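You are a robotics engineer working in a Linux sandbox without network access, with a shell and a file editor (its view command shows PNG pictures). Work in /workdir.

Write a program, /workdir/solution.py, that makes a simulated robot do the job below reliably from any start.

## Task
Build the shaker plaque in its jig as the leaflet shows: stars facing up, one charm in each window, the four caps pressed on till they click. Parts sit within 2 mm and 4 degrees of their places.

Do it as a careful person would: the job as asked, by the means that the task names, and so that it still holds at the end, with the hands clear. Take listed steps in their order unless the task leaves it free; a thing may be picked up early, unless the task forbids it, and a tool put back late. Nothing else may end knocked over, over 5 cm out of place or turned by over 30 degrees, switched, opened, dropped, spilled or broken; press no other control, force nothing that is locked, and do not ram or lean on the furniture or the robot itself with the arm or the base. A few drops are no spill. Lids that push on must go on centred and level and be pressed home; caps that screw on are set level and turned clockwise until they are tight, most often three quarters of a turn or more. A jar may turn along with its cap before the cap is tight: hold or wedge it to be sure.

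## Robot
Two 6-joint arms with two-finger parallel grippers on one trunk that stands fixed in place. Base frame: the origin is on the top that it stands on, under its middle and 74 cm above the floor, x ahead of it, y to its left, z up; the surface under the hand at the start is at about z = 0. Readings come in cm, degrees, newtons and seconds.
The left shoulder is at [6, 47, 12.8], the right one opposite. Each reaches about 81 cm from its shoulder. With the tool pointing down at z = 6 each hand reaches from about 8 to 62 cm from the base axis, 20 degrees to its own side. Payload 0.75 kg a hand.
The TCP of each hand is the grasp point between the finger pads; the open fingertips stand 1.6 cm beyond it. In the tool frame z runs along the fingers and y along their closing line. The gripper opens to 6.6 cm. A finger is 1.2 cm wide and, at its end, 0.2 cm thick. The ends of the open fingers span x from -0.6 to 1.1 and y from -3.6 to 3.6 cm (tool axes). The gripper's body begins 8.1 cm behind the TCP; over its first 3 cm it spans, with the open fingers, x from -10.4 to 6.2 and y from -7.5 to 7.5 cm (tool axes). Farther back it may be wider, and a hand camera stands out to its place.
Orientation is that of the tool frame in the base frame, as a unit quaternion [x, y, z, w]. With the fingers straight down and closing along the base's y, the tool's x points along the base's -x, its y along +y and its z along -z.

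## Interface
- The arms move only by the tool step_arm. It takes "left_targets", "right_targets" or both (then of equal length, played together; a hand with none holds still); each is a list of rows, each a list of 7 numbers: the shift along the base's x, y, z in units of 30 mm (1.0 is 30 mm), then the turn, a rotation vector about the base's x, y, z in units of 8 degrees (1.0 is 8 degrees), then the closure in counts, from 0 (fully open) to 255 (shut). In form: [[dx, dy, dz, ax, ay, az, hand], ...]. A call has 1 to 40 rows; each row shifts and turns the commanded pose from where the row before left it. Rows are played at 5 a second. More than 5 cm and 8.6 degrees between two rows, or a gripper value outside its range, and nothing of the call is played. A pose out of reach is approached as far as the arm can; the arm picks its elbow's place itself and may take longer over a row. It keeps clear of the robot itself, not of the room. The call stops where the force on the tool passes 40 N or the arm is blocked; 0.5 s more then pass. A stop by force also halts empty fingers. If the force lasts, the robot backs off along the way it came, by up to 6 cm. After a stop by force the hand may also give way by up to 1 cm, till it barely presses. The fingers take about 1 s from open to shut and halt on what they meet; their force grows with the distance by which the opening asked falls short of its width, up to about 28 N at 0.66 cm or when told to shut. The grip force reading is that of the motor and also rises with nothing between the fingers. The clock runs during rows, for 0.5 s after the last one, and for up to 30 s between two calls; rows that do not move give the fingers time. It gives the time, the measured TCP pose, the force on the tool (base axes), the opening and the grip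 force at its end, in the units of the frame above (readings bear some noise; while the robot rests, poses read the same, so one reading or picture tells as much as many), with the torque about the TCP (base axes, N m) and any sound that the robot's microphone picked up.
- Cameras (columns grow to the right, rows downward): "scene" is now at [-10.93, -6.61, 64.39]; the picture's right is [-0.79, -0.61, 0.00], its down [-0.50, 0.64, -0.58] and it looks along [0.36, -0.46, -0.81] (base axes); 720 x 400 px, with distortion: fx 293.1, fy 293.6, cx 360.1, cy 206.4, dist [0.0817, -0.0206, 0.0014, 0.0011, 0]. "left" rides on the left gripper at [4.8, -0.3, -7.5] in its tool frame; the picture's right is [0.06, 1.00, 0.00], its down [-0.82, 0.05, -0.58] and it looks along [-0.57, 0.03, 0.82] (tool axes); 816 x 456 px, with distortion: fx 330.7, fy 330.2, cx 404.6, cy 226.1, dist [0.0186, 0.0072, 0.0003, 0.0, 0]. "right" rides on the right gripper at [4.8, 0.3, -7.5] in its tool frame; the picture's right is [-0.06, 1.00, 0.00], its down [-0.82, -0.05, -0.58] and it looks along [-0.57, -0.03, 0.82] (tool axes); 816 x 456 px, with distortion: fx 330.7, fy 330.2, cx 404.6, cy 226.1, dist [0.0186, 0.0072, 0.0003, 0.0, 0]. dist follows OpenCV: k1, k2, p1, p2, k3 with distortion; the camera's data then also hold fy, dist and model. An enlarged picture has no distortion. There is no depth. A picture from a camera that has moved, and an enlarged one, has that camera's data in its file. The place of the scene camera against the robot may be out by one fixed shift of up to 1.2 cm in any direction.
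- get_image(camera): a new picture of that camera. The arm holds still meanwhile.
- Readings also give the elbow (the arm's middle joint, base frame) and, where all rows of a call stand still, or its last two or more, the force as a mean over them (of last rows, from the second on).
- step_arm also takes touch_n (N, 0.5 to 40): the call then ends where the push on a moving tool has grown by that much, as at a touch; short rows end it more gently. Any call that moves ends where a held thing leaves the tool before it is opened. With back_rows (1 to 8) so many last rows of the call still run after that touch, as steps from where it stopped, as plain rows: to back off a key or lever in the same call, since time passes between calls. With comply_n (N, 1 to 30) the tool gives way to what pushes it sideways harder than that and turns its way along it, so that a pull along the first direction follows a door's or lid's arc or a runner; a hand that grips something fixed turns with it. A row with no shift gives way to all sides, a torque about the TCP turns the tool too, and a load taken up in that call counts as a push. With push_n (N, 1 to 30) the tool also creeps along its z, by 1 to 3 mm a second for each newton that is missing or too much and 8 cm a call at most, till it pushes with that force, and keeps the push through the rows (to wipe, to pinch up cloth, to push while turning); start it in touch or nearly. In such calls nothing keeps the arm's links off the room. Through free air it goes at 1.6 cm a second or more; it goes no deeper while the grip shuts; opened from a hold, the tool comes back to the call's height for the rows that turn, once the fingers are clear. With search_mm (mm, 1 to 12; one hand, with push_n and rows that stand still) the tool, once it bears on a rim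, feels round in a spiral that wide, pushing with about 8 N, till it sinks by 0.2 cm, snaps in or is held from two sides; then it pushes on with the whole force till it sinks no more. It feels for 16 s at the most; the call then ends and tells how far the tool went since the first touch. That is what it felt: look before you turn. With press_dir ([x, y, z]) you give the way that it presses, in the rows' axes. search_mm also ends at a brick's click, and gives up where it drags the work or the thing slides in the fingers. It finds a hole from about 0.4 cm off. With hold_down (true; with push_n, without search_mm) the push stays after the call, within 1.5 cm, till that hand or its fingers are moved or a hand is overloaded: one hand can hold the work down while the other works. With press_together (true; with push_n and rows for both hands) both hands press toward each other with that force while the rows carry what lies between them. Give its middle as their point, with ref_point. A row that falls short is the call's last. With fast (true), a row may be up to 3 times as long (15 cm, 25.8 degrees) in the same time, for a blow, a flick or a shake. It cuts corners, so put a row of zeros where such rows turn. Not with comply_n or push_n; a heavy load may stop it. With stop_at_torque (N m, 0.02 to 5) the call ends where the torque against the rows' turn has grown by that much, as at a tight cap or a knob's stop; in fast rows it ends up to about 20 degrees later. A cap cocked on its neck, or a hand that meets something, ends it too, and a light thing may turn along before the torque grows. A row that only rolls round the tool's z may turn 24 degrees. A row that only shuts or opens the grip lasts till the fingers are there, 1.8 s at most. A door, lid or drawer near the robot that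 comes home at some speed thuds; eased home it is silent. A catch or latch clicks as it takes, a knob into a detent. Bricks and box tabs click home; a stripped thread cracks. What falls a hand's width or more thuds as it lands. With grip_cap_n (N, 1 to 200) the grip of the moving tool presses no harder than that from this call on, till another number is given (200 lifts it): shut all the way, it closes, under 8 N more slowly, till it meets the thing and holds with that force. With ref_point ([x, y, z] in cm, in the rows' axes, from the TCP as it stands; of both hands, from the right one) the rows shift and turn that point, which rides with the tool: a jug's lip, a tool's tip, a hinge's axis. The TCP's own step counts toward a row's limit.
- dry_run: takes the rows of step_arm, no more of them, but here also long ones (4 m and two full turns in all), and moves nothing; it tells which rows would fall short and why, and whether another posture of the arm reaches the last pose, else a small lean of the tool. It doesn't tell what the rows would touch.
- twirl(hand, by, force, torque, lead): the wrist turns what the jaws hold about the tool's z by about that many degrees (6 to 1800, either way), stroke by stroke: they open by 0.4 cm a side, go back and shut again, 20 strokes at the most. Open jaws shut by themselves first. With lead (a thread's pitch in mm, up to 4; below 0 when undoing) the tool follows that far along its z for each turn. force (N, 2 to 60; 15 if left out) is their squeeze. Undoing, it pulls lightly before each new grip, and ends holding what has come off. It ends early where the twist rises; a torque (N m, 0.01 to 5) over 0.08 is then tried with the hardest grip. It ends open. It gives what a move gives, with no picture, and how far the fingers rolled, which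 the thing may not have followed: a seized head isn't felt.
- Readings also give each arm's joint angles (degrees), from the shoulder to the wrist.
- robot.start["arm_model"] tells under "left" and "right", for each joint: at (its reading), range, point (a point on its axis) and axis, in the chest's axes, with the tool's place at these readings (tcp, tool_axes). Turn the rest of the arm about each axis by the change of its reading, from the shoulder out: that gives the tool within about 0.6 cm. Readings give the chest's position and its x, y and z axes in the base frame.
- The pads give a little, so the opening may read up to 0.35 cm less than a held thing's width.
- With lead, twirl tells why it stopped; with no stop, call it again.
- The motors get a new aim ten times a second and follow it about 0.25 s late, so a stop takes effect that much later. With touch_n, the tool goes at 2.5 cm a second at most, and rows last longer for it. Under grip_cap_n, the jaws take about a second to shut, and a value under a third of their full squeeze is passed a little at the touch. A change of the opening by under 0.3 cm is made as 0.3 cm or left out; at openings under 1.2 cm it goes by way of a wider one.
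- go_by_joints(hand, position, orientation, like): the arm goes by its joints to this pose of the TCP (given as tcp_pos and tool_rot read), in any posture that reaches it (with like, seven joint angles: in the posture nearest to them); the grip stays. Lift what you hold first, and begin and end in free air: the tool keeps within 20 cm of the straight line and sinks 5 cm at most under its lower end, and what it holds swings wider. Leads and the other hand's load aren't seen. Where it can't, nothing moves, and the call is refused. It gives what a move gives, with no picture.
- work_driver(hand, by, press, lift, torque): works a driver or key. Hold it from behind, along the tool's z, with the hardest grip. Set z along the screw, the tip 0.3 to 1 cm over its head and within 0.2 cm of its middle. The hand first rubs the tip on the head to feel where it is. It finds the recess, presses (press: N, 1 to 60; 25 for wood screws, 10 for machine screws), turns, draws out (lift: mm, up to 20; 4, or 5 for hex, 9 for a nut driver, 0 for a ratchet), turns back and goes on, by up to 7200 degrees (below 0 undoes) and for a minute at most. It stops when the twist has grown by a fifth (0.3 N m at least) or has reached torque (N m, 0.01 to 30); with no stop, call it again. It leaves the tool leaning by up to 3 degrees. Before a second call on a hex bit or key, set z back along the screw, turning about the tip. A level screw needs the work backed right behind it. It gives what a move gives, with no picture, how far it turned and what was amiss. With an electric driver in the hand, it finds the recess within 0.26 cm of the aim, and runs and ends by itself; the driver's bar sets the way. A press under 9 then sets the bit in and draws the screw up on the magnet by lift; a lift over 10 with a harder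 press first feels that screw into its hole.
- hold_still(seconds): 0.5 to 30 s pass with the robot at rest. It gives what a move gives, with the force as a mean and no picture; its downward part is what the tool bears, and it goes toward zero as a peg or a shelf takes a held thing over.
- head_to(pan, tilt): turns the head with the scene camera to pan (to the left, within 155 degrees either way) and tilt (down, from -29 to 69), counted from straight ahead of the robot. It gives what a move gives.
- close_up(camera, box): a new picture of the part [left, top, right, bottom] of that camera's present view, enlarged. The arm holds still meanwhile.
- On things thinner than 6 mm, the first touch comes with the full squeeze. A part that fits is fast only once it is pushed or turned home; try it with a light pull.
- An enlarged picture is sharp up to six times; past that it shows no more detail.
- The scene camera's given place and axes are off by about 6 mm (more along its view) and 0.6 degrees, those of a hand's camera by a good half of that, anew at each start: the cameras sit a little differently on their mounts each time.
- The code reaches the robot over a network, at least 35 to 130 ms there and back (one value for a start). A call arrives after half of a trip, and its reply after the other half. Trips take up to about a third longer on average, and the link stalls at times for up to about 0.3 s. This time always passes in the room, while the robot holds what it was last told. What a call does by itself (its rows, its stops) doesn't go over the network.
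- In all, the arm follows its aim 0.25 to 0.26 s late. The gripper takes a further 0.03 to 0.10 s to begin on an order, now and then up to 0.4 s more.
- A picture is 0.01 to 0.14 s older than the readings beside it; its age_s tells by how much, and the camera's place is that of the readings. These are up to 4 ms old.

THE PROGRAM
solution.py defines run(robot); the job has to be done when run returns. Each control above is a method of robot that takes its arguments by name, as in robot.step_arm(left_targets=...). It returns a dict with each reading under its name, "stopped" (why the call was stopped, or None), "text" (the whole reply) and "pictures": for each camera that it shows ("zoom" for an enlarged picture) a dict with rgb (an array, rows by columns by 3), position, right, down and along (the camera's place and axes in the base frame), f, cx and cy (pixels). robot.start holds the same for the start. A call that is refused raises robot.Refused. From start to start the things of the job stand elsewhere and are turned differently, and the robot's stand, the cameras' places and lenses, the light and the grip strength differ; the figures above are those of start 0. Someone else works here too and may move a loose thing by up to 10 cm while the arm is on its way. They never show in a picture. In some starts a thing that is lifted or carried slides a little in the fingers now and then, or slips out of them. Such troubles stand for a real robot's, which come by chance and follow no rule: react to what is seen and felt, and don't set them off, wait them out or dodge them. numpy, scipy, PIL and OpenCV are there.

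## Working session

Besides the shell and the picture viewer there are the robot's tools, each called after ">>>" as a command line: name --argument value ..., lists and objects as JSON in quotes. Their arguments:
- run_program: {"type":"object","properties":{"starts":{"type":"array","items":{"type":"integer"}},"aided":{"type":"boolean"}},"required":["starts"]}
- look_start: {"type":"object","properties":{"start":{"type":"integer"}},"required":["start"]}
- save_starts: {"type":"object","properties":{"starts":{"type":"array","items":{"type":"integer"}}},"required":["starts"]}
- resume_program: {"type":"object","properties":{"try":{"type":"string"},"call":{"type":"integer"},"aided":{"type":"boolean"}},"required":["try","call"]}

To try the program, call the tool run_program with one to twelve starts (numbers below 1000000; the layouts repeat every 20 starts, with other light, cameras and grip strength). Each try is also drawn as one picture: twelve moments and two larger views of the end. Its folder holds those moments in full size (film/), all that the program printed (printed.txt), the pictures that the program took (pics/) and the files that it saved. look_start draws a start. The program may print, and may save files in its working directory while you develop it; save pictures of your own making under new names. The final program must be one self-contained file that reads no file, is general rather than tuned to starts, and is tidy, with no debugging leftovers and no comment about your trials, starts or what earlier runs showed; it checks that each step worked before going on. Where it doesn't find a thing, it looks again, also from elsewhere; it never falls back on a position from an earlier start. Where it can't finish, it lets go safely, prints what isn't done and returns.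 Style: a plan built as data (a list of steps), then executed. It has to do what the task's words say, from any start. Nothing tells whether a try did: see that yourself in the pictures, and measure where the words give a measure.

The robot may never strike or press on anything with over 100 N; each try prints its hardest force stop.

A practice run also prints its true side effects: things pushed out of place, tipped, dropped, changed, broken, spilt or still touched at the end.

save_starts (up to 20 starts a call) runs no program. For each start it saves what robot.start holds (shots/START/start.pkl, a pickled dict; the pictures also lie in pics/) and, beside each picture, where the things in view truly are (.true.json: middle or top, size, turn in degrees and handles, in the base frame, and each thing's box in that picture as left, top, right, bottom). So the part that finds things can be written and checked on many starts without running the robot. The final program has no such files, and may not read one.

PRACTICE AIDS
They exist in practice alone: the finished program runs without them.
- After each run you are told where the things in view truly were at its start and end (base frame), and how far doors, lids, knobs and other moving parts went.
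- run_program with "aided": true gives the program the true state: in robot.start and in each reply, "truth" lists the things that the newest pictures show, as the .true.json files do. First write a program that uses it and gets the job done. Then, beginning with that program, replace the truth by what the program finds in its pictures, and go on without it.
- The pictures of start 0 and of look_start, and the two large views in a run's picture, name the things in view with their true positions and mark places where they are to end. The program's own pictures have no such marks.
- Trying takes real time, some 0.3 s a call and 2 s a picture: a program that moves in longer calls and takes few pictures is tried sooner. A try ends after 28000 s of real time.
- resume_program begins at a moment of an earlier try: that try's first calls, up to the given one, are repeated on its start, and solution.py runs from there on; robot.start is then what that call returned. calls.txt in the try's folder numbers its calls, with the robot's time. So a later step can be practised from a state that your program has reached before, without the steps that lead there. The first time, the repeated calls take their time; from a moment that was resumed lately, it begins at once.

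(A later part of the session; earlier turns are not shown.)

```bash
cd /workdir && ls && wc -l src/*.py && cat build.sh final.sh && ls runs | tail -20
```

```text
build.sh
final.sh
pics
runs
shots
solution.py
src
start0
work
  302 src/1_geometry.py
  356 src/2_vision.py
  352 src/3_arm.py
  821 src/4_job.py
 1831 total
#!/bin/bash
# usage: build.sh [trailers...]
cd /workdir
python - "$@" <<'PY'
import sys,glob
s='\n\n'.join(open(f).read().rstrip('\n')+'\n' for f in sorted(glob.glob('src/[0-9]_*.py')))
for t in sys.argv[1:]: s+=open('work/'+t+'.py').read()
open('solution.py','w').write(s); compile(s,'s','exec'); print(len(s.splitlines()),'lines')
PY
#!/bin/bash
cd /workdir
python - <<'PY'
import glob,re,ast,collections
s='\n\n'.join(open(f).read().rstrip('\n')+'\n' for f in sorted(glob.glob('src/[0-9]_*.py')))
s=''.join(l for l in s.splitlines(True) if not re.match(r'\s*(if .*: )?note\(',l))
assert 'note(' not in s and 'truth' not in s
open('solution.py','w').write(s); t=ast.parse(s); print(len(s.splitlines()),'lines')
for i,l in enumerate(s.splitlines(),1):
    if len(l)>120: print('long',i,len(l))
words=collections.Counter(re.findall(r'[A-Za-z_]\w*',s))
names=set()
for n in ast.walk(t):
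    if isinstance(n,(ast.FunctionDef,ast.ClassDef)): names.add(n.name)
    if isinstance(n,ast.Name) and isinstance(n.ctx,ast.Store): names.add(n.id)
    if isinstance(n,ast.Attribute) and isinstance(n.ctx,ast.Store): names.add(n.attr)
print('used once:',[n for n in names if words[n]==1])
for f in ast.walk(t):
    if isinstance(f,ast.FunctionDef):
        st={n.id for n in ast.walk(f) if isinstance(n,ast.Name) and isinstance(n.ctx,ast.Store)}|{a.arg for a in f.args.args}
        ld={n.id for n in ast.walk(f) if isinstance(n,ast.Name) and isinstance(n.ctx,ast.Load)}
        if st-ld-{'_','self'}: print('unused local',f.name,st-ld-{'_','self'})
PY
026_start205
026_start206
026_start207
026_start208
026_start209
027_start1030
027_start1031
027_start1032
027_start1033
027_start1035
027_start1036
027_start1037
027_start1039
028_start1039
029_start1042
029_start1045
029_start1048
029_start1051
029_start1054
029_start1057
```

```bash
cd /workdir && cat src/4_job.py
```

```text
# ---------------------------------------------------------------- the plaque in its jig

CHARMS = {STAR: -4, HEART: 0, DISC: 4}      # where each one's window is along the plaque
SPINS_ON_EDGE = {STAR: (0,), HEART: (180, 47, -47), DISC: (0,)}     # at which each one can stand on its edge
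POST_PLAY = (-0.1, -0.05, 0, 0.05, 0.1)
RIM = np.array([(x, y, 0) for x in np.arange(-4.5, 4.6, 0.5) for y in (-2.05, 2.05)])     # solid in every layer


class Plaque:
    """What has been built so far."""

    def __init__(self, jig):
        self.jig = self.back = jig
        self.layers = []
        self.caps = []

    @property
    def top(self):
        return BACK_TOP + sum(layer.height for layer in self.layers)

    def seat(self, layer):
        return self.back @ shift(z=seat_height(layer))

    def cap_seat(self, index):
        return self.back @ shift(*POSTS[index], self.top)

    def post_under(self, cap):
        """The index of the post that a cap sits on, or None."""
        if cap[2, 3] < POST_TOP - 0.2 and tilt_of(cap) < 15:
            return next((i for i in range(len(POSTS)) if distance(cap, self.cap_seat(i)) < 0.5), None)

    def ground(self, points, margin=0.0):
        """The height of the table, the jig or the plaque under these points; margin widens all that stands up."""
        x, y = np.abs(apply(inverse(self.back), points)[:, :2]).T
        z = np.where((x < 10 + margin) & (y < 4 + margin), JIG_TOP, 0.0)
        z[(x < 8 + margin) & (y < 2.5 + margin)] = self.top
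        if self.layers[-1:] in ([SPACER], [FRONT]):
            z[np.maximum(np.minimum(x, np.abs(x - 4)), y) < WINDOW / 2 - margin] -= self.layers[-1].height
        z[np.hypot(x - POSTS[-1, 0], y - POSTS[-1, 1]) < POST_RADIUS + margin] = POST_TOP
        for cap in self.caps:
            z[np.linalg.norm(points[:, :2] - cap[:2, 3], axis=1) < CAP.radius + margin] = self.top + CAP.height
        return z

    def clash(self, points):
        """How deep these points go into the table, the jig or the plaque."""
        return max((self.ground(points, 0.1) - points[:, 2]).max(), 0)

    def may_bear(self, part, place, slack):
        """Whether a loose part could lie like this."""
        middle = part.middle(place)[None]
        if middle[0, 2] < self.ground(middle, -0.5)[0] - slack:
            return False
        lowest = apply(place, part.corners())[:, 2].min()
        return lowest > -slack and (part.is_layer or lowest < self.ground(middle, part.radius + 0.3)[0] + slack)

    def fit(self, views, guess, spread, reaches):
        """Fits the jig and the plaque's back, which has a little play in it."""
        def place(values):
            jig = guess @ twist(values[:6])
            return [jig, jig @ flat(values[6], values[7], 0, values[8])]

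        shapes = [lambda eye: jig_edges(eye, self.top), lambda eye: post_edges(eye, self.top)]
        return fit_edges(views, shapes, place, np.r_[spread, 0.05, 0.05, 0.3], reaches)

    def seated_pose(self, layer, views):
        """Where a layer on the posts is, as these views show it."""
        fit = fit_pose(views, layer.edges, self.seat(layer), (0.2, 0.2, 0.1, 0.15, 0.15, 0.4),
                       (0.35, 0.22, 0.12, 0.06))
        note("seated", fit.agreement, fit.values)
        return fit.poses[0] if fit.agreement[0] > 0.5 else self.seat(layer)

    def post_tip(self, index, views):
        """The tip of a post, as a wide and an enlarged view show it."""
        post = self.seated_pose(FRONT, views) @ shift(*POSTS[index], -seat_height(FRONT))
        fit = fit_pose(views[1:], lambda eye: post_edges(eye, self.top, [(0, 0)]), post,
                       (0.1, 0.1, 0.01, 0.01, 0.01, 0.01), (0.06, 0.04, 0.03),
                       [(x, y, 0, 0, 0, 0) for x in POST_PLAY for y in POST_PLAY])
        note("post", fit.agreement, fit.values)
        return (fit.poses[0] if fit.agreement[0] > 0.6 else post) @ shift(z=POST_TOP)

    def is_on_posts(self, layer, place):
        miss = gap(aligned(layer, place, self.seat(layer)), self.seat(layer))
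        note("laid", miss, apply(place, raised(PLATE, 0))[:, 2].max() - seat_height(layer))
        highest_hole = apply(place, raised(POSTS, 0))[:, 2].max()
        return np.abs(miss[:2]).max() < 0.5 and abs(miss[5]) < 2 and highest_hole < POST_TOP - 0.2

    def is_seated(self, layer, place):
        highest_corner = apply(place, raised(PLATE, 0))[:, 2].max()
        return self.is_on_posts(layer, place) and highest_corner < seat_height(layer) + 0.3

    def shows_pane(self, view):
        """Whether the spacer's white rim has the pane's tint; their edges look the same."""
        chart = Chart([view], self.back[:2, 3] - 9, self.back[:2, 3] + 9, self.top, 6)
        note("tint", np.median(chart.values(chart.red, apply(self.back, RIM))))
        return np.median(chart.values(chart.red, apply(self.back, RIM))) < -0.02


def is_toppled(place):
    return tilt_of(place) > 50


def is_in_window(place, window):
    return distance(place, window) < 2 and place[2, 3] < window[2, 3] + SPACER.height - 0.2 and not is_toppled(place)


def aligned(part, place, like):
    """The place, turned by one of the part's symmetries to come nearest to another pose."""
    turned = wrap(yaw_of(inverse(place) @ like))
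    return place @ turn((0, 0, part.symmetry * round(turned / part.symmetry) if part.symmetry else turned))


def tumbles(part):
    """The ways in which a dropped part may have turned about its middle."""
    if part.is_layer:
        turns = [turn((roll, pitch, 0)) for roll in (0, -22, 22, -45, 45) for pitch in (0, -8, 8)]
    elif part is CAP:
        turns = [np.eye(4), FLIP] + [turn(tilt * heading(yaw)) for tilt in (90, 140) for yaw in range(0, 360, 30)]
    else:
        turns = [np.eye(4)] + [turn(22 * heading(yaw)) for yaw in range(0, 360, 45)]
        turns += [turn(yaw * UP) @ turn((90, 0, 0)) @ turn(spin * UP)
                  for yaw in range(0, 180, 20) for spin in SPINS_ON_EDGE[part]]
    return [shift(z=part.height / 2) @ T @ shift(z=-part.height / 2) for T in turns]


# ---------------------------------------------------------------- grips

@dataclass(eq=False)
class Grip:
    """A way to hold a part."""
    width: float
    hand: np.ndarray    # the hand's pose in the part's axes
    cost: float = 0.0
    slack: float = 0.35     # how much narrower the part may turn out to be

    @property
    def opening(self):
        return min(self.width + 1.6, FULL_OPENING)

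    @property
    def clenched(self):
        """The opening to ask for. Wide grips stop short, so as not to rake over the plaque after a slip."""
        return self.width - self.slack - 0.55 if self.width > 2 else 0.0


def tip_drop(lean):
    """How far the lower corner of a leaning fingertip lies under its middle."""
    return 0.5 * abs(np.sin(np.radians(lean)))


LEANS = (0, 10, 20, 30, 42, -10, -20, -30)
SETTING_LEANS = range(-24, 49, 6)
ROUND = range(0, 360, 15)
ACROSS = [Grip(5.0, pointing_down((0, 0, 0.05), yaw)) for yaw in (0, 180)]
GRIPS = {
    BOARD: ACROSS,
    SPACER: [Grip(4.8, pointing_down((0, 0, 0.4), yaw, lean)) for yaw in (-90, 90) for lean in (0, -10, -20)],
    PANE: ACROSS,
    FRONT: ACROSS,
    STAR: [Grip(2.25, pointing_down(0.165 * heading(yaw + 90) + 0.55 * UP, yaw + flip, lean))
           for yaw in range(0, 360, 72) for flip in (0, 180) for lean in LEANS],
    HEART: [Grip(2.08, pointing_down((0, 0, 0.55), yaw, lean)) for yaw in (0, 180) for lean in LEANS]
           + [Grip(2.3, pointing_down((0, 0.4, 0.55), yaw, lean), 60) for yaw in (-90, 90) for lean in LEANS],
    DISC: [Grip(2.3, pointing_down((0, 0, 0.55), yaw, lean)) for yaw in ROUND for lean in LEANS],
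    CAP: [Grip(1.44, pointing_down((0, 0, depth + tip_drop(lean)), yaw, lean), cost)
          for yaw in ROUND for lean in LEANS for depth, cost in ((0.15, 0), (0.55, 50))],
}
GRIPPER_BODY = np.array([(x, side * y, z) for side in (-1, 1)
                         for x, y, z in ((0, 7.5, -9.7), (-10.4, 3, -9.7), (6.2, 3, -9.7), (0, 5.8, -5))])
FINGER_ROOM = np.array([(x, y, 0) for x in np.linspace(-1.1, 0.9, 6) for y in np.linspace(0.3, 2, 6)])


def toppled_grips(part, place):
    """Grips on a part that is not upright; the cheap ones lean so that the wrist can then stand it up."""
    middle = apply(place, (0, 0, 0.55))
    to_top = np.degrees(np.arctan2(place[1, 2], place[0, 2]))
    grips = []
    for yaw, lean in product(ROUND, LEANS):
        hand = inverse(place) @ pointing_down(middle, to_top + yaw, lean) @ shift(z=0.3)
        width = np.ptp(apply(inverse(hand), part.corners())[:, 1])
        excess = max(width - 2 * part.radius, 0)
        tilt = min(tilt_of(pointing_down(middle, 0, other) @ inverse(hand)) for other in SETTING_LEANS)
        grips.append(Grip(width - excess + 0.26, hand, 6 * max(tilt, 20) + 300 * excess, slack=0.7))
    return grips


def gripper_points(width, opening):
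    """Points of the gripper's body, and of the space that the fingers sweep between these openings."""
    finger = np.array([(x, y, -h) for h in (0, 0.4, 0.8, 1.3, 2, 3, 4)
                       for x in np.linspace(-0.5 - 0.4 * h, 0.5 + 0.19 * h, 5)
                       for y in np.linspace(width / 2 + 0.11 * h, opening / 2 + 0.2 + 0.46 * h, 5)])
    return np.vstack([finger, finger * (1, -1, 1), GRIPPER_BODY])


@dataclass
class Sighting:
    """A part as the hand camera saw it, with a chart of what else lies round it."""
    place: np.ndarray
    views: list = None
    chart: Chart = None
    clutter: np.ndarray = None

    def crowding(self, hand, width):
        """The share of the room for the fingers that other things take up."""
        if self.chart is None:
            return 0.0
        finger = FINGER_ROOM + (0, width / 2, 0)
        return self.chart.values(self.clutter, apply(hand, np.vstack([finger, finger * (1, -1, 1)]))).mean()


@dataclass
class Load:
    """A part in the fingers."""
    part: Part
    grip: Grip
    held: np.ndarray        # its pose in the hand's frame
    slips_before: int


# ---------------------------------------------------------------- the job

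TRAVEL_HEIGHT = 8.0
CARRY_HEIGHT = POST_TOP + 1.5
PARKED = pointing_down((29, -46, 29), 0)
CALIBRATION_POSES = (   # where the fingertips are from the jig's middle; the hand's yaw and lean
    ((0, -7, 15), 90, 0), ((0, -6, 8), 90, 0), ((3, -6, 10), 130, 0), ((-3, -3, 10), 45, 0), ((0, 0, 9), 0, 0),
    ((-4, 0, 14), 0, 15), ((0, 7, 9), -70, 0),
)
LOOKOUTS = ((28, -30, 90), (24, -24, 0), (28, -45, 0), (22, -14, 90), (34, -12, 45), (18, -26, 90), (32, -40, -45),
            (34, -18, 170), (30, -12, -70))
OTHER_HEIGHTS = (0.0, 0.7, 1.5, 2.3, 3.2, 4.0, 4.7)
CAP_AIMS = ((-0.07, 0), (-0.17, 0), (-0.08, 0.1), (-0.08, -0.1), (0.04, 0))    # along and across the arm
THREADING_YAW = {BOARD: 90, SPACER: 0, PANE: 90, FRONT: 90}
ATTEMPTS = 12


def viewpoint(part, place, yaw):
    """A hand pose from which the camera sees the whole of a long part."""
    behind = -((apply(place, part.corners()) - place[:3, 3]) @ heading(yaw)).min()
    height = max(TRAVEL_HEIGHT, place[2, 3] + 6)
    return pointing_down(place[:3, 3] * (1, 1, 0) - max(behind - 3.8, 0) * heading(yaw) + height * UP, yaw)


class Job:
    def __init__(self, robot):
        self.robot = robot
        self.arm = Arm(robot, "right")
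        self.room = self.plaque = None
        self.leads = {}         # for each part, the places at which it may lie
        self.homes = {}         # for each part, where it was first picked up
        self.load = None
        self.failed_grips = []  # hand poses at which no part was got hold of
        self.clicks_before = 0
        self.upset = False      # a step broke off, and the hand is not yet empty and clear

    # -- getting ready

    def clear_view(self):
        """Takes the left arm away if it reaches over the table, and parks the right one."""
        left = Arm(self.robot, "left")
        left.read(self.arm.reply)
        if left.tool[1, 3] < 30:
            left.swing_aside()
        if left.tool[1, 3] < 30:
            raise Setback("the left arm is in the way")
        self.park()

    def park(self):
        self.arm.travel(PARKED, 16, speed=16)

    def survey(self):
        views = head_views(self.robot)
        self.room = Room(views)
        self.plaque = Plaque(self.room.jig)
        for part in GRIPS:
            self.leads[part] = self.spot(views, part, len(POSTS) if part is CAP else 1)

    def calibrate(self):
        arm, jig = self.arm, self.plaque.jig
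        for offset, yaw, lean in CALIBRATION_POSES:
            arm.travel(pointing_down(jig[:3, 3] + offset, yaw, lean), TRAVEL_HEIGHT)
            view = arm.look(find_fingers=True)
            chart = Chart([view], jig[:2, 3] - 16, jig[:2, 3] + 16, JIG_TOP, 5)
            _, guess = chart.find(JIG, yaw_of(jig) + np.arange(-10, 11, 2))[0]
            fit = self.plaque.fit([view], guess, (0.7, 0.7, 0.7, 3, 3, 3), (1.2, 0.8, 0.5, 0.3, 0.15, 0.1))
            note("calib", fit.agreement, gap(fit.poses[0], jig), fit.values[6:], arm.finger_match)
            if fit.agreement[0] > 0.5:
                arm.calibrate(view.joints, fit.poses[0], jig, np.linalg.inv(fit.information)[:6, :6])
        note("errors", arm.errors)
        if len(arm.sightings) < 5 or arm.finger_match < 0.6:
            raise Setback("the hand camera does not make out the jig and the fingers")

    # -- looking at parts

    def lookalikes(self, chart, part):
        """A mask of the cells taken up by known things that could pass for a loose part."""
        mask = np.zeros(chart.seen.shape, bool)
        if part is CAP:
            for place in self.plaque.caps:
                mask |= chart.shadow(CAP, place, 0.3)
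            for place in [] if self.plaque.layers else self.leads[STAR]:
                mask |= chart.shadow(STAR, place, 0.3)
        return mask

    def spot(self, views, part, count):
        """The places at which a part most likely shows in these views of the table."""
        chart = table_chart(views, part)
        found = chart.find(part, count=count, ignore=self.room.big_things(chart) | self.lookalikes(chart, part))
        note("spot", part.name, [(round(s, 2), T[:2, 3].round(1).tolist(), round(yaw_of(T))) for s, T in found])
        likely = max(0.12 if part.is_layer else 0.3, 0.5 * found[0][0])
        return [place for score, place in found if score > likely]

    def measure(self, part, guess):
        """Looks for a part near a place from where the hand is. Returns a Sighting, or None."""
        arm, plaque = self.arm, self.plaque
        wide = arm.look()
        reach = part.radius + (4 if part.is_layer else 3)

        def by_colour(z):
            chart = Chart([wide], guess[:2, 3] - reach, guess[:2, 3] + reach, z + part.height,
                          6 if part.is_layer else 16)
            return chart, *chart.find(part, ignore=self.lookalikes(chart, part))[0]

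        def by_edges(starts, spread):
            fits = [fit_pose(views[-1:], part.edges, T, spread, (0.5, 0.3, 0.15, 0.08, 0.04)) for T in starts]
< truncated lines 325-510 >
...0.1, 3 * part.is_layer)
        if arm.sink_to(hand[2, 3]) > 0.3:
            raise Setback(f"the fingers do not get down beside the {part.name}")
        note("at grip", gap(arm.hand, hand), arm.force)
        arm.set_opening(grip.clenched, 6)
        note("shut", arm.opening, arm.reply["right_grasp_force"], gap(arm.hand, hand))
        if not -grip.slack < arm.opening + 0.1 - grip.width < 0.35:
            raise Setback(f"the fingers did not take hold of the {part.name}")
        self.failed_grips.pop()
        held = inverse(arm.hand) @ place
        held[1, 3] = inverse(grip.hand)[1, 3]
        self.load = Load(part, grip, held, arm.slips)
        self.homes.setdefault(part, self.leads[part].pop(0))
        lowest = apply(place, part.corners())[:, 2].min()
        arm.rise(arm.goal[2, 3] + max(CARRY_HEIGHT - lowest, 1.5), speed=6)

    def carry(self, place, height, yaw):
        """Brings the load over a place. Returns the place, turned so that the hand's yaw comes near this one."""
        arm, load = self.arm, self.load
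        points = gripper_points(load.grip.width, load.grip.width + 1.2)

        def cost(place):
            hand = place @ inverse(load.held)
            return abs(wrap(arm.yaw_at(hand) - yaw)) + self.risk(hand, points if load.part is CAP else GRIPPER_BODY)

        places = sorted((place @ turn((0, 0, angle)) for angle in range(0, 360, load.part.symmetry or 15)), key=cost)
        place = next((T for T in places if arm.may_go(T @ inverse(load.held))), None)
        if place is None:
            raise Setback(f"the {load.part.name} cannot be placed from this grip")
        arm.travel(shift(z=height) @ place @ inverse(load.held), arm.goal[2, 3])
        self.in_hand()
        return place

    def line_up(self, place, clearance, tolerance):
        """Holds the load still over a place, and makes sure that it has not slid meanwhile."""
        arm, load = self.arm, self.load
        for _ in range(4):
            if tilt_of(arm.hand @ load.held) > 20:
                break
            arm.settle(arm.over(place @ inverse(load.held), clearance), tolerance, 7 * load.part.is_layer)
            if self.in_hand() < tolerance + 0.03:
                return
        raise Setback(f"the {load.part.name} does not hold steady in the fingers")

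    def lower(self, z):
        """Sinks until the load's underside is at this height. Returns how far above it the load stays."""
        arm = self.arm
        return arm.sink_to(arm.hand[2, 3] + z - (arm.hand @ self.load.held)[2, 3])

    def release(self, place, room, height):
        """Lets go of the load at a place, at first opening by this much only, and rises to a height."""
        arm, load = self.arm, self.load
        self.load = None
        self.leads[load.part].insert(0, place)
        arm.set_opening(load.grip.width + room, 5)
        arm.rise(height, speed=6)
        arm.set_opening(FULL_OPENING)

    def set_down(self):
        """Puts a layer back, and a small part on the bare table, as upright as the wrist allows."""
        arm, load = self.arm, self.load
        points = gripper_points(load.grip.width, load.grip.opening)
        if load.part.is_layer:
            place = aligned(load.part, level(self.homes[load.part]), arm.hand @ load.held)
            hand = shift(z=0.05) @ place @ inverse(load.held)
        else:
            bulk = np.vstack([points, apply(load.held, load.part.corners())])
            hands = [pointing_down(self.room.spare_place(), yaw, lean) for yaw in ROUND for lean in SETTING_LEANS]
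            hands = [shift(z=0.1 - apply(T, bulk)[:, 2].min()) @ T for T in hands]
            hands.sort(key=lambda T: 5 * tilt_of(T @ load.held) + tilt_of(T @ FLIP) + self.risk(T, points)
                       + 0.2 * abs(arm.yaw_at(T) - arm.yaw_at(arm.goal)))
            hand = next(filter(arm.may_go, hands), hands[0])
        note("set down", hand[:3, 3], arm.yaw_at(hand), tilt_of(hand @ FLIP), tilt_of(hand @ load.held))
        arm.rise(CARRY_HEIGHT + 1.5, speed=4)
        arm.travel(shift(z=2) @ hand, CARRY_HEIGHT + 1.5)
        try:
            arm.settle(arm.over(hand, 0.5), 0.25)
            arm.sink_to(hand[2, 3])
        finally:
            self.release(hand @ load.held if load.part.is_layer else shift(*hand[:2, 3]), 1.6, TRAVEL_HEIGHT)

    def stand_up(self, part, sighting):
        """Brings a toppled cap onto its open end, or a charm that stands on edge onto its face."""
        for _ in range(5):
            if not is_toppled(sighting.place):
                return sighting
            self.pick(part, sighting)
            self.set_down()
            sighting = self.find(part)
        raise Setback(f"the {part.name} does not come upright")

    def push_down(self, point, forces):
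        """Presses on a point with the shut fingertips."""
        arm = self.arm
        hand = pointing_down(point + 0.2 * UP, arm.yaw_at(arm.goal))
        arm.travel(shift(z=1.5) @ hand, TRAVEL_HEIGHT)
        arm.set_opening(0, 6)
        arm.settle(arm.over(hand, 0.4), 0.12)
        arm.sink(0.45)
        arm.press(forces)
        arm.rise(TRAVEL_HEIGHT)
        arm.set_opening(FULL_OPENING)

    def recover(self):
        """Sets down what the fingers hold, and lifts the open hand clear."""
        arm, load = self.arm, self.load
        arm.play([arm.aim] * 3)
        if load and arm.slips == load.slips_before and arm.is_pinching():
            self.set_down()
        elif load:
            place = level(arm.hand @ load.held)
            below = self.plaque.ground(place[None, :3, 3], 1.5 if load.part.is_layer else 0)[0]
            place[2, 3] = min(place[2, 3], POST_TOP) if below and load.part.is_layer else below
            self.leads[load.part].insert(0, place)
            self.load = None
        if arm.is_pinching():
            arm.set_opening(arm.opening + 1.0)
        arm.rise(TRAVEL_HEIGHT)
        arm.set_opening(FULL_OPENING)

    # -- the leaflet's steps

    def lay(self, layer):
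        """Threads a layer onto the posts, and presses it down if it hangs on them."""
        plaque, yaw = self.plaque, THREADING_YAW[layer]

        def inspect():
            self.arm.travel(viewpoint(layer, plaque.seat(layer), yaw), TRAVEL_HEIGHT)
            return self.look_again(layer).place

        self.look_at_posts(yaw)
        sighting = self.find(layer)
        place = sighting.place
        if not plaque.is_on_posts(layer, place):
            self.pick(layer, sighting)
            self.thread(yaw)
            place = inspect()
        if plaque.is_on_posts(layer, place) and not plaque.is_seated(layer, place):
            self.push_down(max(apply(place, RIM + layer.height * UP), key=lambda point: point[2]), (5, 10, 14))
            place = inspect()
        if not plaque.is_seated(layer, place):
            raise Setback(f"the {layer.name} does not lie flat on the posts")
        plaque.layers.append(layer)

    def thread(self, yaw):
        arm, load = self.arm, self.load
        layer, seat = load.part, self.plaque.seat(load.part)
        entry = self.carry(self.plaque.back @ shift(z=POST_TOP - 0.1), 1.3, yaw)
        self.line_up(entry, 0.45, 0.06)
        short = self.lower(entry[2, 3] - 0.35)
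        note("entered", short, gap(arm.hand @ load.held, entry), arm.force)
        if short > 0.3:
            raise Setback(f"the {layer.name} did not go over the posts")
        fingertips = inverse(load.held)[2, 3]
        lowest = seat[2, 3] + max(0.05 - fingertips, 0.1)
        arm.move(shift(z=lowest - entry[2, 3]) @ entry @ inverse(load.held), speed=2.5)
        self.in_hand()
        miss = gap(aligned(layer, arm.hand @ load.held, seat), seat)
        note("down", miss, arm.force)
        if np.abs(miss[:2]).max() > 0.4 or miss[2] > 0.9 or np.abs(miss[3:]).max() > 3:
            raise Setback(f"the {layer.name} did not slide down the posts")
        self.release(seat, 1.2, TRAVEL_HEIGHT)

    def put_in(self, charm):
        """Puts a charm into the middle of its window."""
        window = self.plaque.seat(SPACER) @ shift(CHARMS[charm])
        sighting = self.find(charm)
        if not is_in_window(sighting.place, window):
            self.pick(charm, self.stand_up(charm, sighting))
            self.drop_into(window)
            sighting = self.look_again(charm)
        for _ in range(5):
            window = self.plaque.seated_pose(SPACER, sighting.views) @ shift(CHARMS[charm])
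            place, window = sighting.place, aligned(charm, window, sighting.place)
            miss = gap(place, window)
            note("placed", miss, truth_near(place, "charm"))
            if not is_in_window(place, window):
                raise Setback(f"the {charm.name} is not in its window")
            lies_flat = miss[2] < 0.3 and tilt_of(place) < 8
            if lies_flat and np.linalg.norm(miss[:2]) < 0.16 and abs(miss[5]) < 3:
                return
            self.slide(charm, place, window)
            sighting = self.look_again(charm)
        if not lies_flat:
            raise Setback(f"the {charm.name} does not lie flat in its window")
        print(f"The {charm.name} lies in its window, but off the middle.")

    def check_charms(self):
        """Makes sure that all charms still lie in their windows before these are covered."""
        for charm in CHARMS:
            self.arm.travel(viewpoint(SPACER, self.plaque.seat(SPACER), 90), TRAVEL_HEIGHT)
            window = self.plaque.seat(SPACER) @ shift(CHARMS[charm])
            sighting = self.measure(charm, window)
            if sighting is None or distance(sighting.place, window) > 0.3 or tilt_of(sighting.place) > 8:
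                self.put_in(charm)

    def drop_into(self, window):
        arm, load = self.arm, self.load
        place = self.carry(window, 3.6, arm.yaw_at(arm.goal))
        views = self.look_past_load(apply(window, raised(rectangle(7, 7), SPACER.height)))
        place = self.plaque.seated_pose(SPACER, views) @ inverse(self.plaque.seat(SPACER)) @ place
        fingertips = inverse(load.held)[2, 3] - tip_drop(tilt_of(load.held @ FLIP))
        over = shift(z=SPACER.height + 0.15 - fingertips) @ place
        for tolerance in (0.08, 0.1, 0.12, np.inf):
            self.line_up(over, 0.65, 0.06)
            short = self.lower(over[2, 3])
            note("at window", gap(arm.hand @ load.held, place), arm.force)
            if distance(arm.hand @ load.held, place) < tolerance and short > -2 * tolerance:
                break
            arm.sink(-1.1)
        self.release(place, 0.45, self.plaque.top + 3)

    def slide(self, charm, place, target):
        """Slides a charm to a target with the shut fingertips on its top."""
        arm = self.arm
        top = apply(place, (0, 0, charm.height))
        turning = np.clip(wrap(yaw_of(target) - yaw_of(place)), -60, 60)
        hand = pointing_down(top + (0, 0, tip_drop(tilt_of(place))), arm.kinematics.bearing(top) - turning / 2)
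        arm.travel(shift(z=2.5) @ hand, TRAVEL_HEIGHT)
        arm.set_opening(0, 6)
        arm.settle(arm.over(hand, 0.5), 0.12)
        arm.sink_to(hand[2, 3] - 0.15)
        arm.sink(0.2)
        arm.drag(flat(*target[:2, 3], 0, turning) @ shift(*-charm.middle(place)[:2]))
        arm.sink(-1)
        self.leads[charm][0] = target
        arm.rise(self.plaque.top + 3)
        arm.set_opening(FULL_OPENING)

    def cap_post(self, index):
        """Puts a cap on a post and presses it home."""
        plaque = self.plaque
        sighting = self.find(CAP)
        if plaque.post_under(sighting.place) != index:
            self.pick(CAP, self.stand_up(CAP, sighting))
            self.fit_cap(index)
            sighting = self.look_again(CAP)
            if plaque.post_under(sighting.place) != index:
                raise Setback("the cap did not stay on the post")
        self.press_home(flat(*sighting.place[:2, 3], plaque.top, 0))
        plaque.caps.append(self.leads[CAP].pop(0))
        self.clicks_before = self.arm.clicks

    def fit_cap(self, index):
        arm, plaque = self.arm, self.plaque
        for along, across in CAP_AIMS:
            tip = self.carry(plaque.back @ shift(*POSTS[index], POST_TOP), 3.2, arm.yaw_at(arm.goal))
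            views = self.look_past_load(apply(tip, raised(circle(0.8), -0.3)))
            entry = aligned(CAP, plaque.post_tip(index, views), tip)
            bearing = arm.kinematics.bearing(entry[:3, 3])
            self.line_up(shift(*along * heading(bearing) + across * heading(bearing + 90)) @ entry, 0.4, 0.035)
            short = self.lower(entry[2, 3] - 0.35)
            note("entered", short, gap(arm.hand @ self.load.held, entry), arm.force, truth_near(entry))
            if short < 0.2 and self.in_hand() < 0.15:
                break
            arm.sink(-1.2)
        else:
            raise Setback("the cap did not go over the post")
        self.clicks_before = arm.clicks
        self.lower(plaque.top + 0.25)
        self.release(entry @ shift(z=plaque.top + 0.15 - POST_TOP), 1.2, TRAVEL_HEIGHT)

    def press_home(self, place):
        """Presses a cap firmly from above, and harder for as long as it has not clicked."""
        arm = self.arm
        harder = (27, 31, 35) if arm.clicks == self.clicks_before else ()
        self.push_down(apply(place, (0, 0, CAP.height)), (8, 14, 19, 23, *harder))
        note("cap", arm.clicks - self.clicks_before, truth_near(place))
        if arm.clicks == self.clicks_before:
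            raise Setback("the cap did not click")

    # -- running the plan

    def attempt(self, step, arguments):
        """Carries out a step, starting it anew after a setback. Returns whether it is done."""
        for _ in range(ATTEMPTS):
            try:
                if self.upset:
                    self.recover()
                self.upset = False
                step(self, *arguments)
                return True
            except (Setback, self.robot.Refused, np.linalg.LinAlgError) as trouble:
                print(f"Setback: {trouble}")
                note("SETBACK", trouble)
                self.upset = True
        return False


PLAN = [
    ("clear the view", Job.clear_view),
    ("survey the table", Job.survey),
    ("calibrate the arm", Job.calibrate),
    ("lay the starry board", Job.lay, BOARD),
    ("lay the spacer frame", Job.lay, SPACER),
    *[(f"put in the {charm.name}", Job.put_in, charm) for charm in CHARMS],
    ("check the charms", Job.check_charms),
    ("lay the clear pane", Job.lay, PANE),
    ("lay the front frame", Job.lay, FRONT),
    *[(f"press on cap {index + 1}", Job.cap_post, index) for index in range(len(POSTS))],
]


def run(robot):
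    job = Job(robot)
    for index, (_, step, *arguments) in enumerate(PLAN):
        if not job.attempt(step, arguments):
            print("Not done: " + "; ".join(name for name, *_ in PLAN[index:]) + ".")
            break
    else:
        print("The plaque is built.")
    job.attempt(Job.park, ())
```

```bash
cd /workdir && sed -n 318,515p src/4_job.py
```

```text
        def by_colour(z):
            chart = Chart([wide], guess[:2, 3] - reach, guess[:2, 3] + reach, z + part.height,
                          6 if part.is_layer else 16)
            return chart, *chart.find(part, ignore=self.lookalikes(chart, part))[0]

        def by_edges(starts, spread):
            fits = [fit_pose(views[-1:], part.edges, T, spread, (0.5, 0.3, 0.15, 0.08, 0.04)) for T in starts]
            return [fit for fit in fits if plaque.may_bear(part, fit.poses[0], 0.4)
                    and (part.is_layer or chart.coverage(part, fit.poses[0], self.lookalikes(chart, part)) > 0.45)]

        def convinces(fit):
            # From above, a toppled cap looks much like an upright one.
            in_doubt = part is CAP and not is_toppled(fit.poses[0]) and plaque.post_under(fit.poses[0]) is None
            return fit.agreement[0] > (0.9 if in_doubt else 0.76)

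        chart, score, seen = by_colour(part.righted(guess)[2, 3])
        if score < (0.05 if part.is_layer else 0.15):
            return None
        views = [wide] if part.is_layer else [wide, arm.zoom(wide, apply(seen, part.corners() * 1.8))]
        seats = [shift(z=0.1) @ plaque.cap_seat(i) for i in range(len(POSTS)) if part is CAP]
        plain = by_edges([seen, guess] + [T for T in seats if distance(T, seen) < 1.5], (0.3, 0.3, 0.165, 0.3, 0.3, 4))
        fits = list(filter(convinces, plain))
        if not fits:
            places = [by_colour(z)[2] for z in OTHER_HEIGHTS]
            if part.is_layer and distance(guess, plaque.back) < 4:
                places += [plaque.back @ shift(z=z) for z in OTHER_HEIGHTS]
            starts = [guess] + [place @ tumble for place in places for tumble in tumbles(part)]
            others = by_edges([T for T in starts if plaque.may_bear(part, T, 0.8)], (0.4, 0.4, 0.5, 9, 9, 6))
            fits = plain + [fit for fit in others if all(fit.agreement[0] > p.agreement[0] + 0.06 for p in plain)]
        fit = max(fits, key=lambda fit: fit.agreement[0], default=None)
        if fit: note("measure", part.name, score, fit.agreement, len(fits), fit.poses[0][:3, 3], yaw_of(fit.poses[0]), tilt_of(fit.poses[0]))
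        if fit is None or fit.agreement[0] < 0.6:
            return None
        place = fit.poses[0]
        if part is PANE and plaque.is_seated(PANE, place) and not plaque.shows_pane(wide):
            return None
        if part is CAP and not is_toppled(place) and shows_bore(views[-1], face := place @ shift(z=CAP.profile[1][1])):
            place = face @ FLIP
        place = aligned(part, level(place) if tilt_of(place) < 2 else place, guess)
        clutter = chart.seen & ((chart.vividness > 0.15) | (chart.light > 0.3)) & ~chart.shadow(part, place, 0.3)
        return Sighting(place, views, chart, clutter & ~chart.shadow(JIG, plaque.jig, 0.3))

    def scout(self, part, x, y, yaw):
        """The places at which the hand camera sees a part from high over the table, the nearest first."""
        self.arm.travel(self.arm.lifted(pointing_down((x, y, 17), yaw)), TRAVEL_HEIGHT)
        ahead = shift(x, y) @ shift(*7 * heading(yaw))
        return sorted(self.spot([self.arm.look()], part, 3 if part is CAP else 1), key=lambda T: distance(T, ahead))

    def places_to_look(self, part):
        """Yields where a part may be: where it was last seen, round there, as the head sees it, anywhere."""
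        leads = self.leads[part]
        while leads:
            last = leads.pop(0)
            yield last
            yaw = self.arm.kinematics.bearing(last[:3, 3])
            x, y, _ = last[:3, 3] - 7 * heading(yaw)
            yield from (place for place in self.scout(part, x, y, yaw) if distance(place, last) < 14)
        self.park()
        yield from self.spot(head_views(self.robot), part, 1 if part.is_layer else 4)
        for lookout in LOOKOUTS:
            yield from self.scout(part, *lookout)

    def go_and_measure(self, part, guess):
        arm = self.arm
        guess = guess if part.is_layer else part.righted(guess)
        grip = self.choose_grip(part, Sighting(level(guess)))
        if grip is None:
            return None
        hand = level(guess) @ grip.hand
        lookout = viewpoint(part, guess, arm.yaw_at(hand)) if part.is_layer else hand @ shift(z=-7.5)
        arm.travel(arm.lifted(lookout), TRAVEL_HEIGHT)
        return self.measure(part, guess)

    def find(self, part):
        """Goes over a loose part and measures it."""
        for guess in self.places_to_look(part):
            sighting = self.go_and_measure(part, guess)
            if sighting and part.is_layer and np.linalg.norm(gap(sighting.place, guess)[:3]) > 2:
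                sighting = self.go_and_measure(part, sighting.place)
            if sighting:
                self.leads[part] = [sighting.place] + [T for T in self.leads[part] if distance(T, sighting.place) > 2]
                return sighting
        raise Setback(f"the {part.name} is nowhere to be seen within reach")

    def look_again(self, part):
        """Measures a part at the place where it was last seen or put."""
        sighting = self.measure(part, self.leads[part][0])
        if sighting is None:
            raise Setback(f"the {part.name} is not where it should be")
        self.leads[part][0] = sighting.place
        return sighting

    def look_at_posts(self, yaw):
        arm, plaque = self.arm, self.plaque
        arm.travel(viewpoint(JIG, plaque.jig, yaw), TRAVEL_HEIGHT)
        wide = arm.look()
        ends = [apply(plaque.jig, raised(rectangle(5, 9, x), 3)) for x in (-8, 8)]
        views = [wide] + [arm.zoom(wide, end) for end in ends]
        fit = plaque.fit(views, plaque.jig, (0.1, 0.1, 0.1, 0.2, 0.2, 0.3), (0.3, 0.15, 0.08, 0.05))
        note("posts", fit.agreement, fit.values)
        if fit.agreement.min() > 0.4:
            plaque.back = fit.poses[1]

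    def look_past_load(self, around):
        """A wide and an enlarged view, without the parts that the load hides."""
        wide = self.arm.look()
        views = [wide, self.arm.zoom(wide, around)]
        for view in views:
            view.cover(apply(view.hand @ self.load.held, self.load.part.corners()), 0.05)
        return views

    def in_hand(self):
        """Measures the part in the fingers. Returns how far it has moved since it was last measured."""
        arm, load = self.arm, self.load
        part = load.part
        wide = arm.look()
        guess = wide.hand @ load.held
        if part.is_layer:
            spread = (0.3, 0.2, 0.15, 1.5, 2, 1.5)
            ends = [apply(guess, raised(rectangle(6, 6.5, x), 0)) for x in (-6, 6)]
            views = [wide] + [arm.zoom(wide, end) for end in ends if wide.shows(wide.pixels(end)).any()
                              and apply(inverse(wide.hand), end)[:, 0].mean() < 4]
        else:
            spread = (0.15, 0.15, 0.1, 1.5, 1.5, 0.01) if part is CAP else (0.15, 0.15, 0.08, 0.5, 0.5, 6)
            views = [arm.zoom(wide, apply(guess, part.corners() * 1.7))]

        def settled(fit):
            return fit.poses[0] if part.symmetry else aligned(part, fit.poses[0], guess)

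        def moves(fit):
            return apply(settled(fit), part.corners()) - apply(guess, part.corners())

        reaches = (0.45, 0.25, 0.15, 0.08, 0.04)
        fits = [fit_pose(views, part.edges, guess, spread, reaches[first:]) for first in (0, 2)]
        if max(fit.agreement[0] for fit in fits) < 0.8:
            slid = [wide.hand @ twist((x, 0, z, 0, pitch, 0)) @ load.held
                    for x in (-0.5, 0, 0.5) for z in (0, 0.3) for pitch in (-24, -12, -5, 0, 5, 12, 24)]
            fits += [fit_pose(views, part.edges, T, 2 * np.array(spread), reaches) for T in slid]
        fit = max(fits, key=lambda fit: fit.agreement[0] - 0.15 * np.abs(moves(fit)).max() / max(part.radius / 2, 1))
        note("in hand", part.name, fit.agreement, gap(settled(fit), guess), arm.opening)
        if fit.agreement[0] < 0.5:
            raise Setback(f"the {part.name} does not sit right in the fingers")
        load.held = inverse(wide.hand) @ settled(fit)
        return np.linalg.norm(moves(fit)[:, :2], axis=1).max()

    # -- handling parts

    def risk(self, hand, points):
        """A cost for the gripper's points coming near the leaflets or into the jig."""
        return 40 * self.room.intrusion(apply(hand, GRIPPER_BODY)) + 1000 * self.plaque.clash(apply(hand, points))

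    def choose_grip(self, part, sighting):
        """The grip that the arm can reach and that keeps best clear of other things, or None."""
        arm, place = self.arm, sighting.place
        liked = arm.kinematics.bearing(place[:3, 3])
        if part.is_layer:
            liked = THREADING_YAW[part] + wrap(yaw_of(place) - yaw_of(self.plaque.jig), 180)
        grips = toppled_grips(part, place) if is_toppled(place) and not part.is_layer else GRIPS[part]
        swept = {width: gripper_points(width, opening) for width, opening in {(g.width, g.opening) for g in grips}}

        def cost(grip):
            hand = place @ grip.hand
            crowding = 0 if part.is_layer else sighting.crowding(hand, grip.width)
            tried = sum(distance(hand, T) < 1.5 and abs(wrap(arm.yaw_at(hand) - arm.yaw_at(T), 180)) < 35
                        for T in self.failed_grips)
            return (grip.cost + abs(wrap(arm.yaw_at(hand) - liked)) + 4 * tilt_of(hand @ FLIP) + 600 * crowding
                    + 1000 * tried + self.risk(hand, swept[grip.width] if sighting.chart else GRIPPER_BODY))

        from_above = [grip for grip in grips if tilt_of(place @ grip.hand @ FLIP) < 52]
        grip = next((grip for grip in sorted(from_above, key=cost) if arm.may_go(place @ grip.hand)), None)
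        if grip: note("grip", arm.yaw_at(place @ grip.hand), tilt_of(place @ grip.hand @ FLIP), grip.width, "cost", cost(grip), "clash", self.plaque.clash(apply(place @ grip.hand, swept[grip.width])))
        return grip

    def pick(self, part, sighting):
        arm = self.arm
        grip = self.choose_grip(part, sighting)
        if grip is None:
            raise Setback(f"the {part.name} is out of reach")
        place, hand = sighting.place, sighting.place @ grip.hand
        self.failed_grips.append(hand)
        arm.travel(arm.lifted(hand @ shift(z=-3 if part.is_layer else -2.5)), min(arm.goal[2, 3], TRAVEL_HEIGHT + 1))
        if not part.is_layer:
            place = self.look_again(part).place
            moved = part.middle(place) - part.middle(sighting.place)
            roughly = part is CAP or is_toppled(place)
            if np.abs(moved).max() > 1 or np.abs(gap(place, sighting.place)[3:]).max() > (60 if roughly else 25):
                raise Setback(f"the {part.name} has moved")
            hand = shift(*moved) @ hand if roughly else place @ grip.hand
        if grip in ACROSS:
            hand = shift(z=-np.clip(hand[2, 3] - self.plaque.ground(hand[None, :3, 3], 1.5)[0] - 0.1, 0, 0.3)) @ hand
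        hand = shift(z=min(self.plaque.clash(apply(hand, gripper_points(grip.width, grip.opening))), 0.2)) @ hand
        arm.set_opening(grip.opening)
        arm.settle(arm.over(hand, 0.9 if part is SPACER or is_toppled(place) else 0.6), 0.1, 3 * part.is_layer)
        if arm.sink_to(hand[2, 3]) > 0.3:
            raise Setback(f"the fingers do not get down beside the {part.name}")
        note("at grip", gap(arm.hand, hand), arm.force)
        arm.set_opening(grip.clenched, 6)
        note("shut", arm.opening, arm.reply["right_grasp_force"], gap(arm.hand, hand))
```

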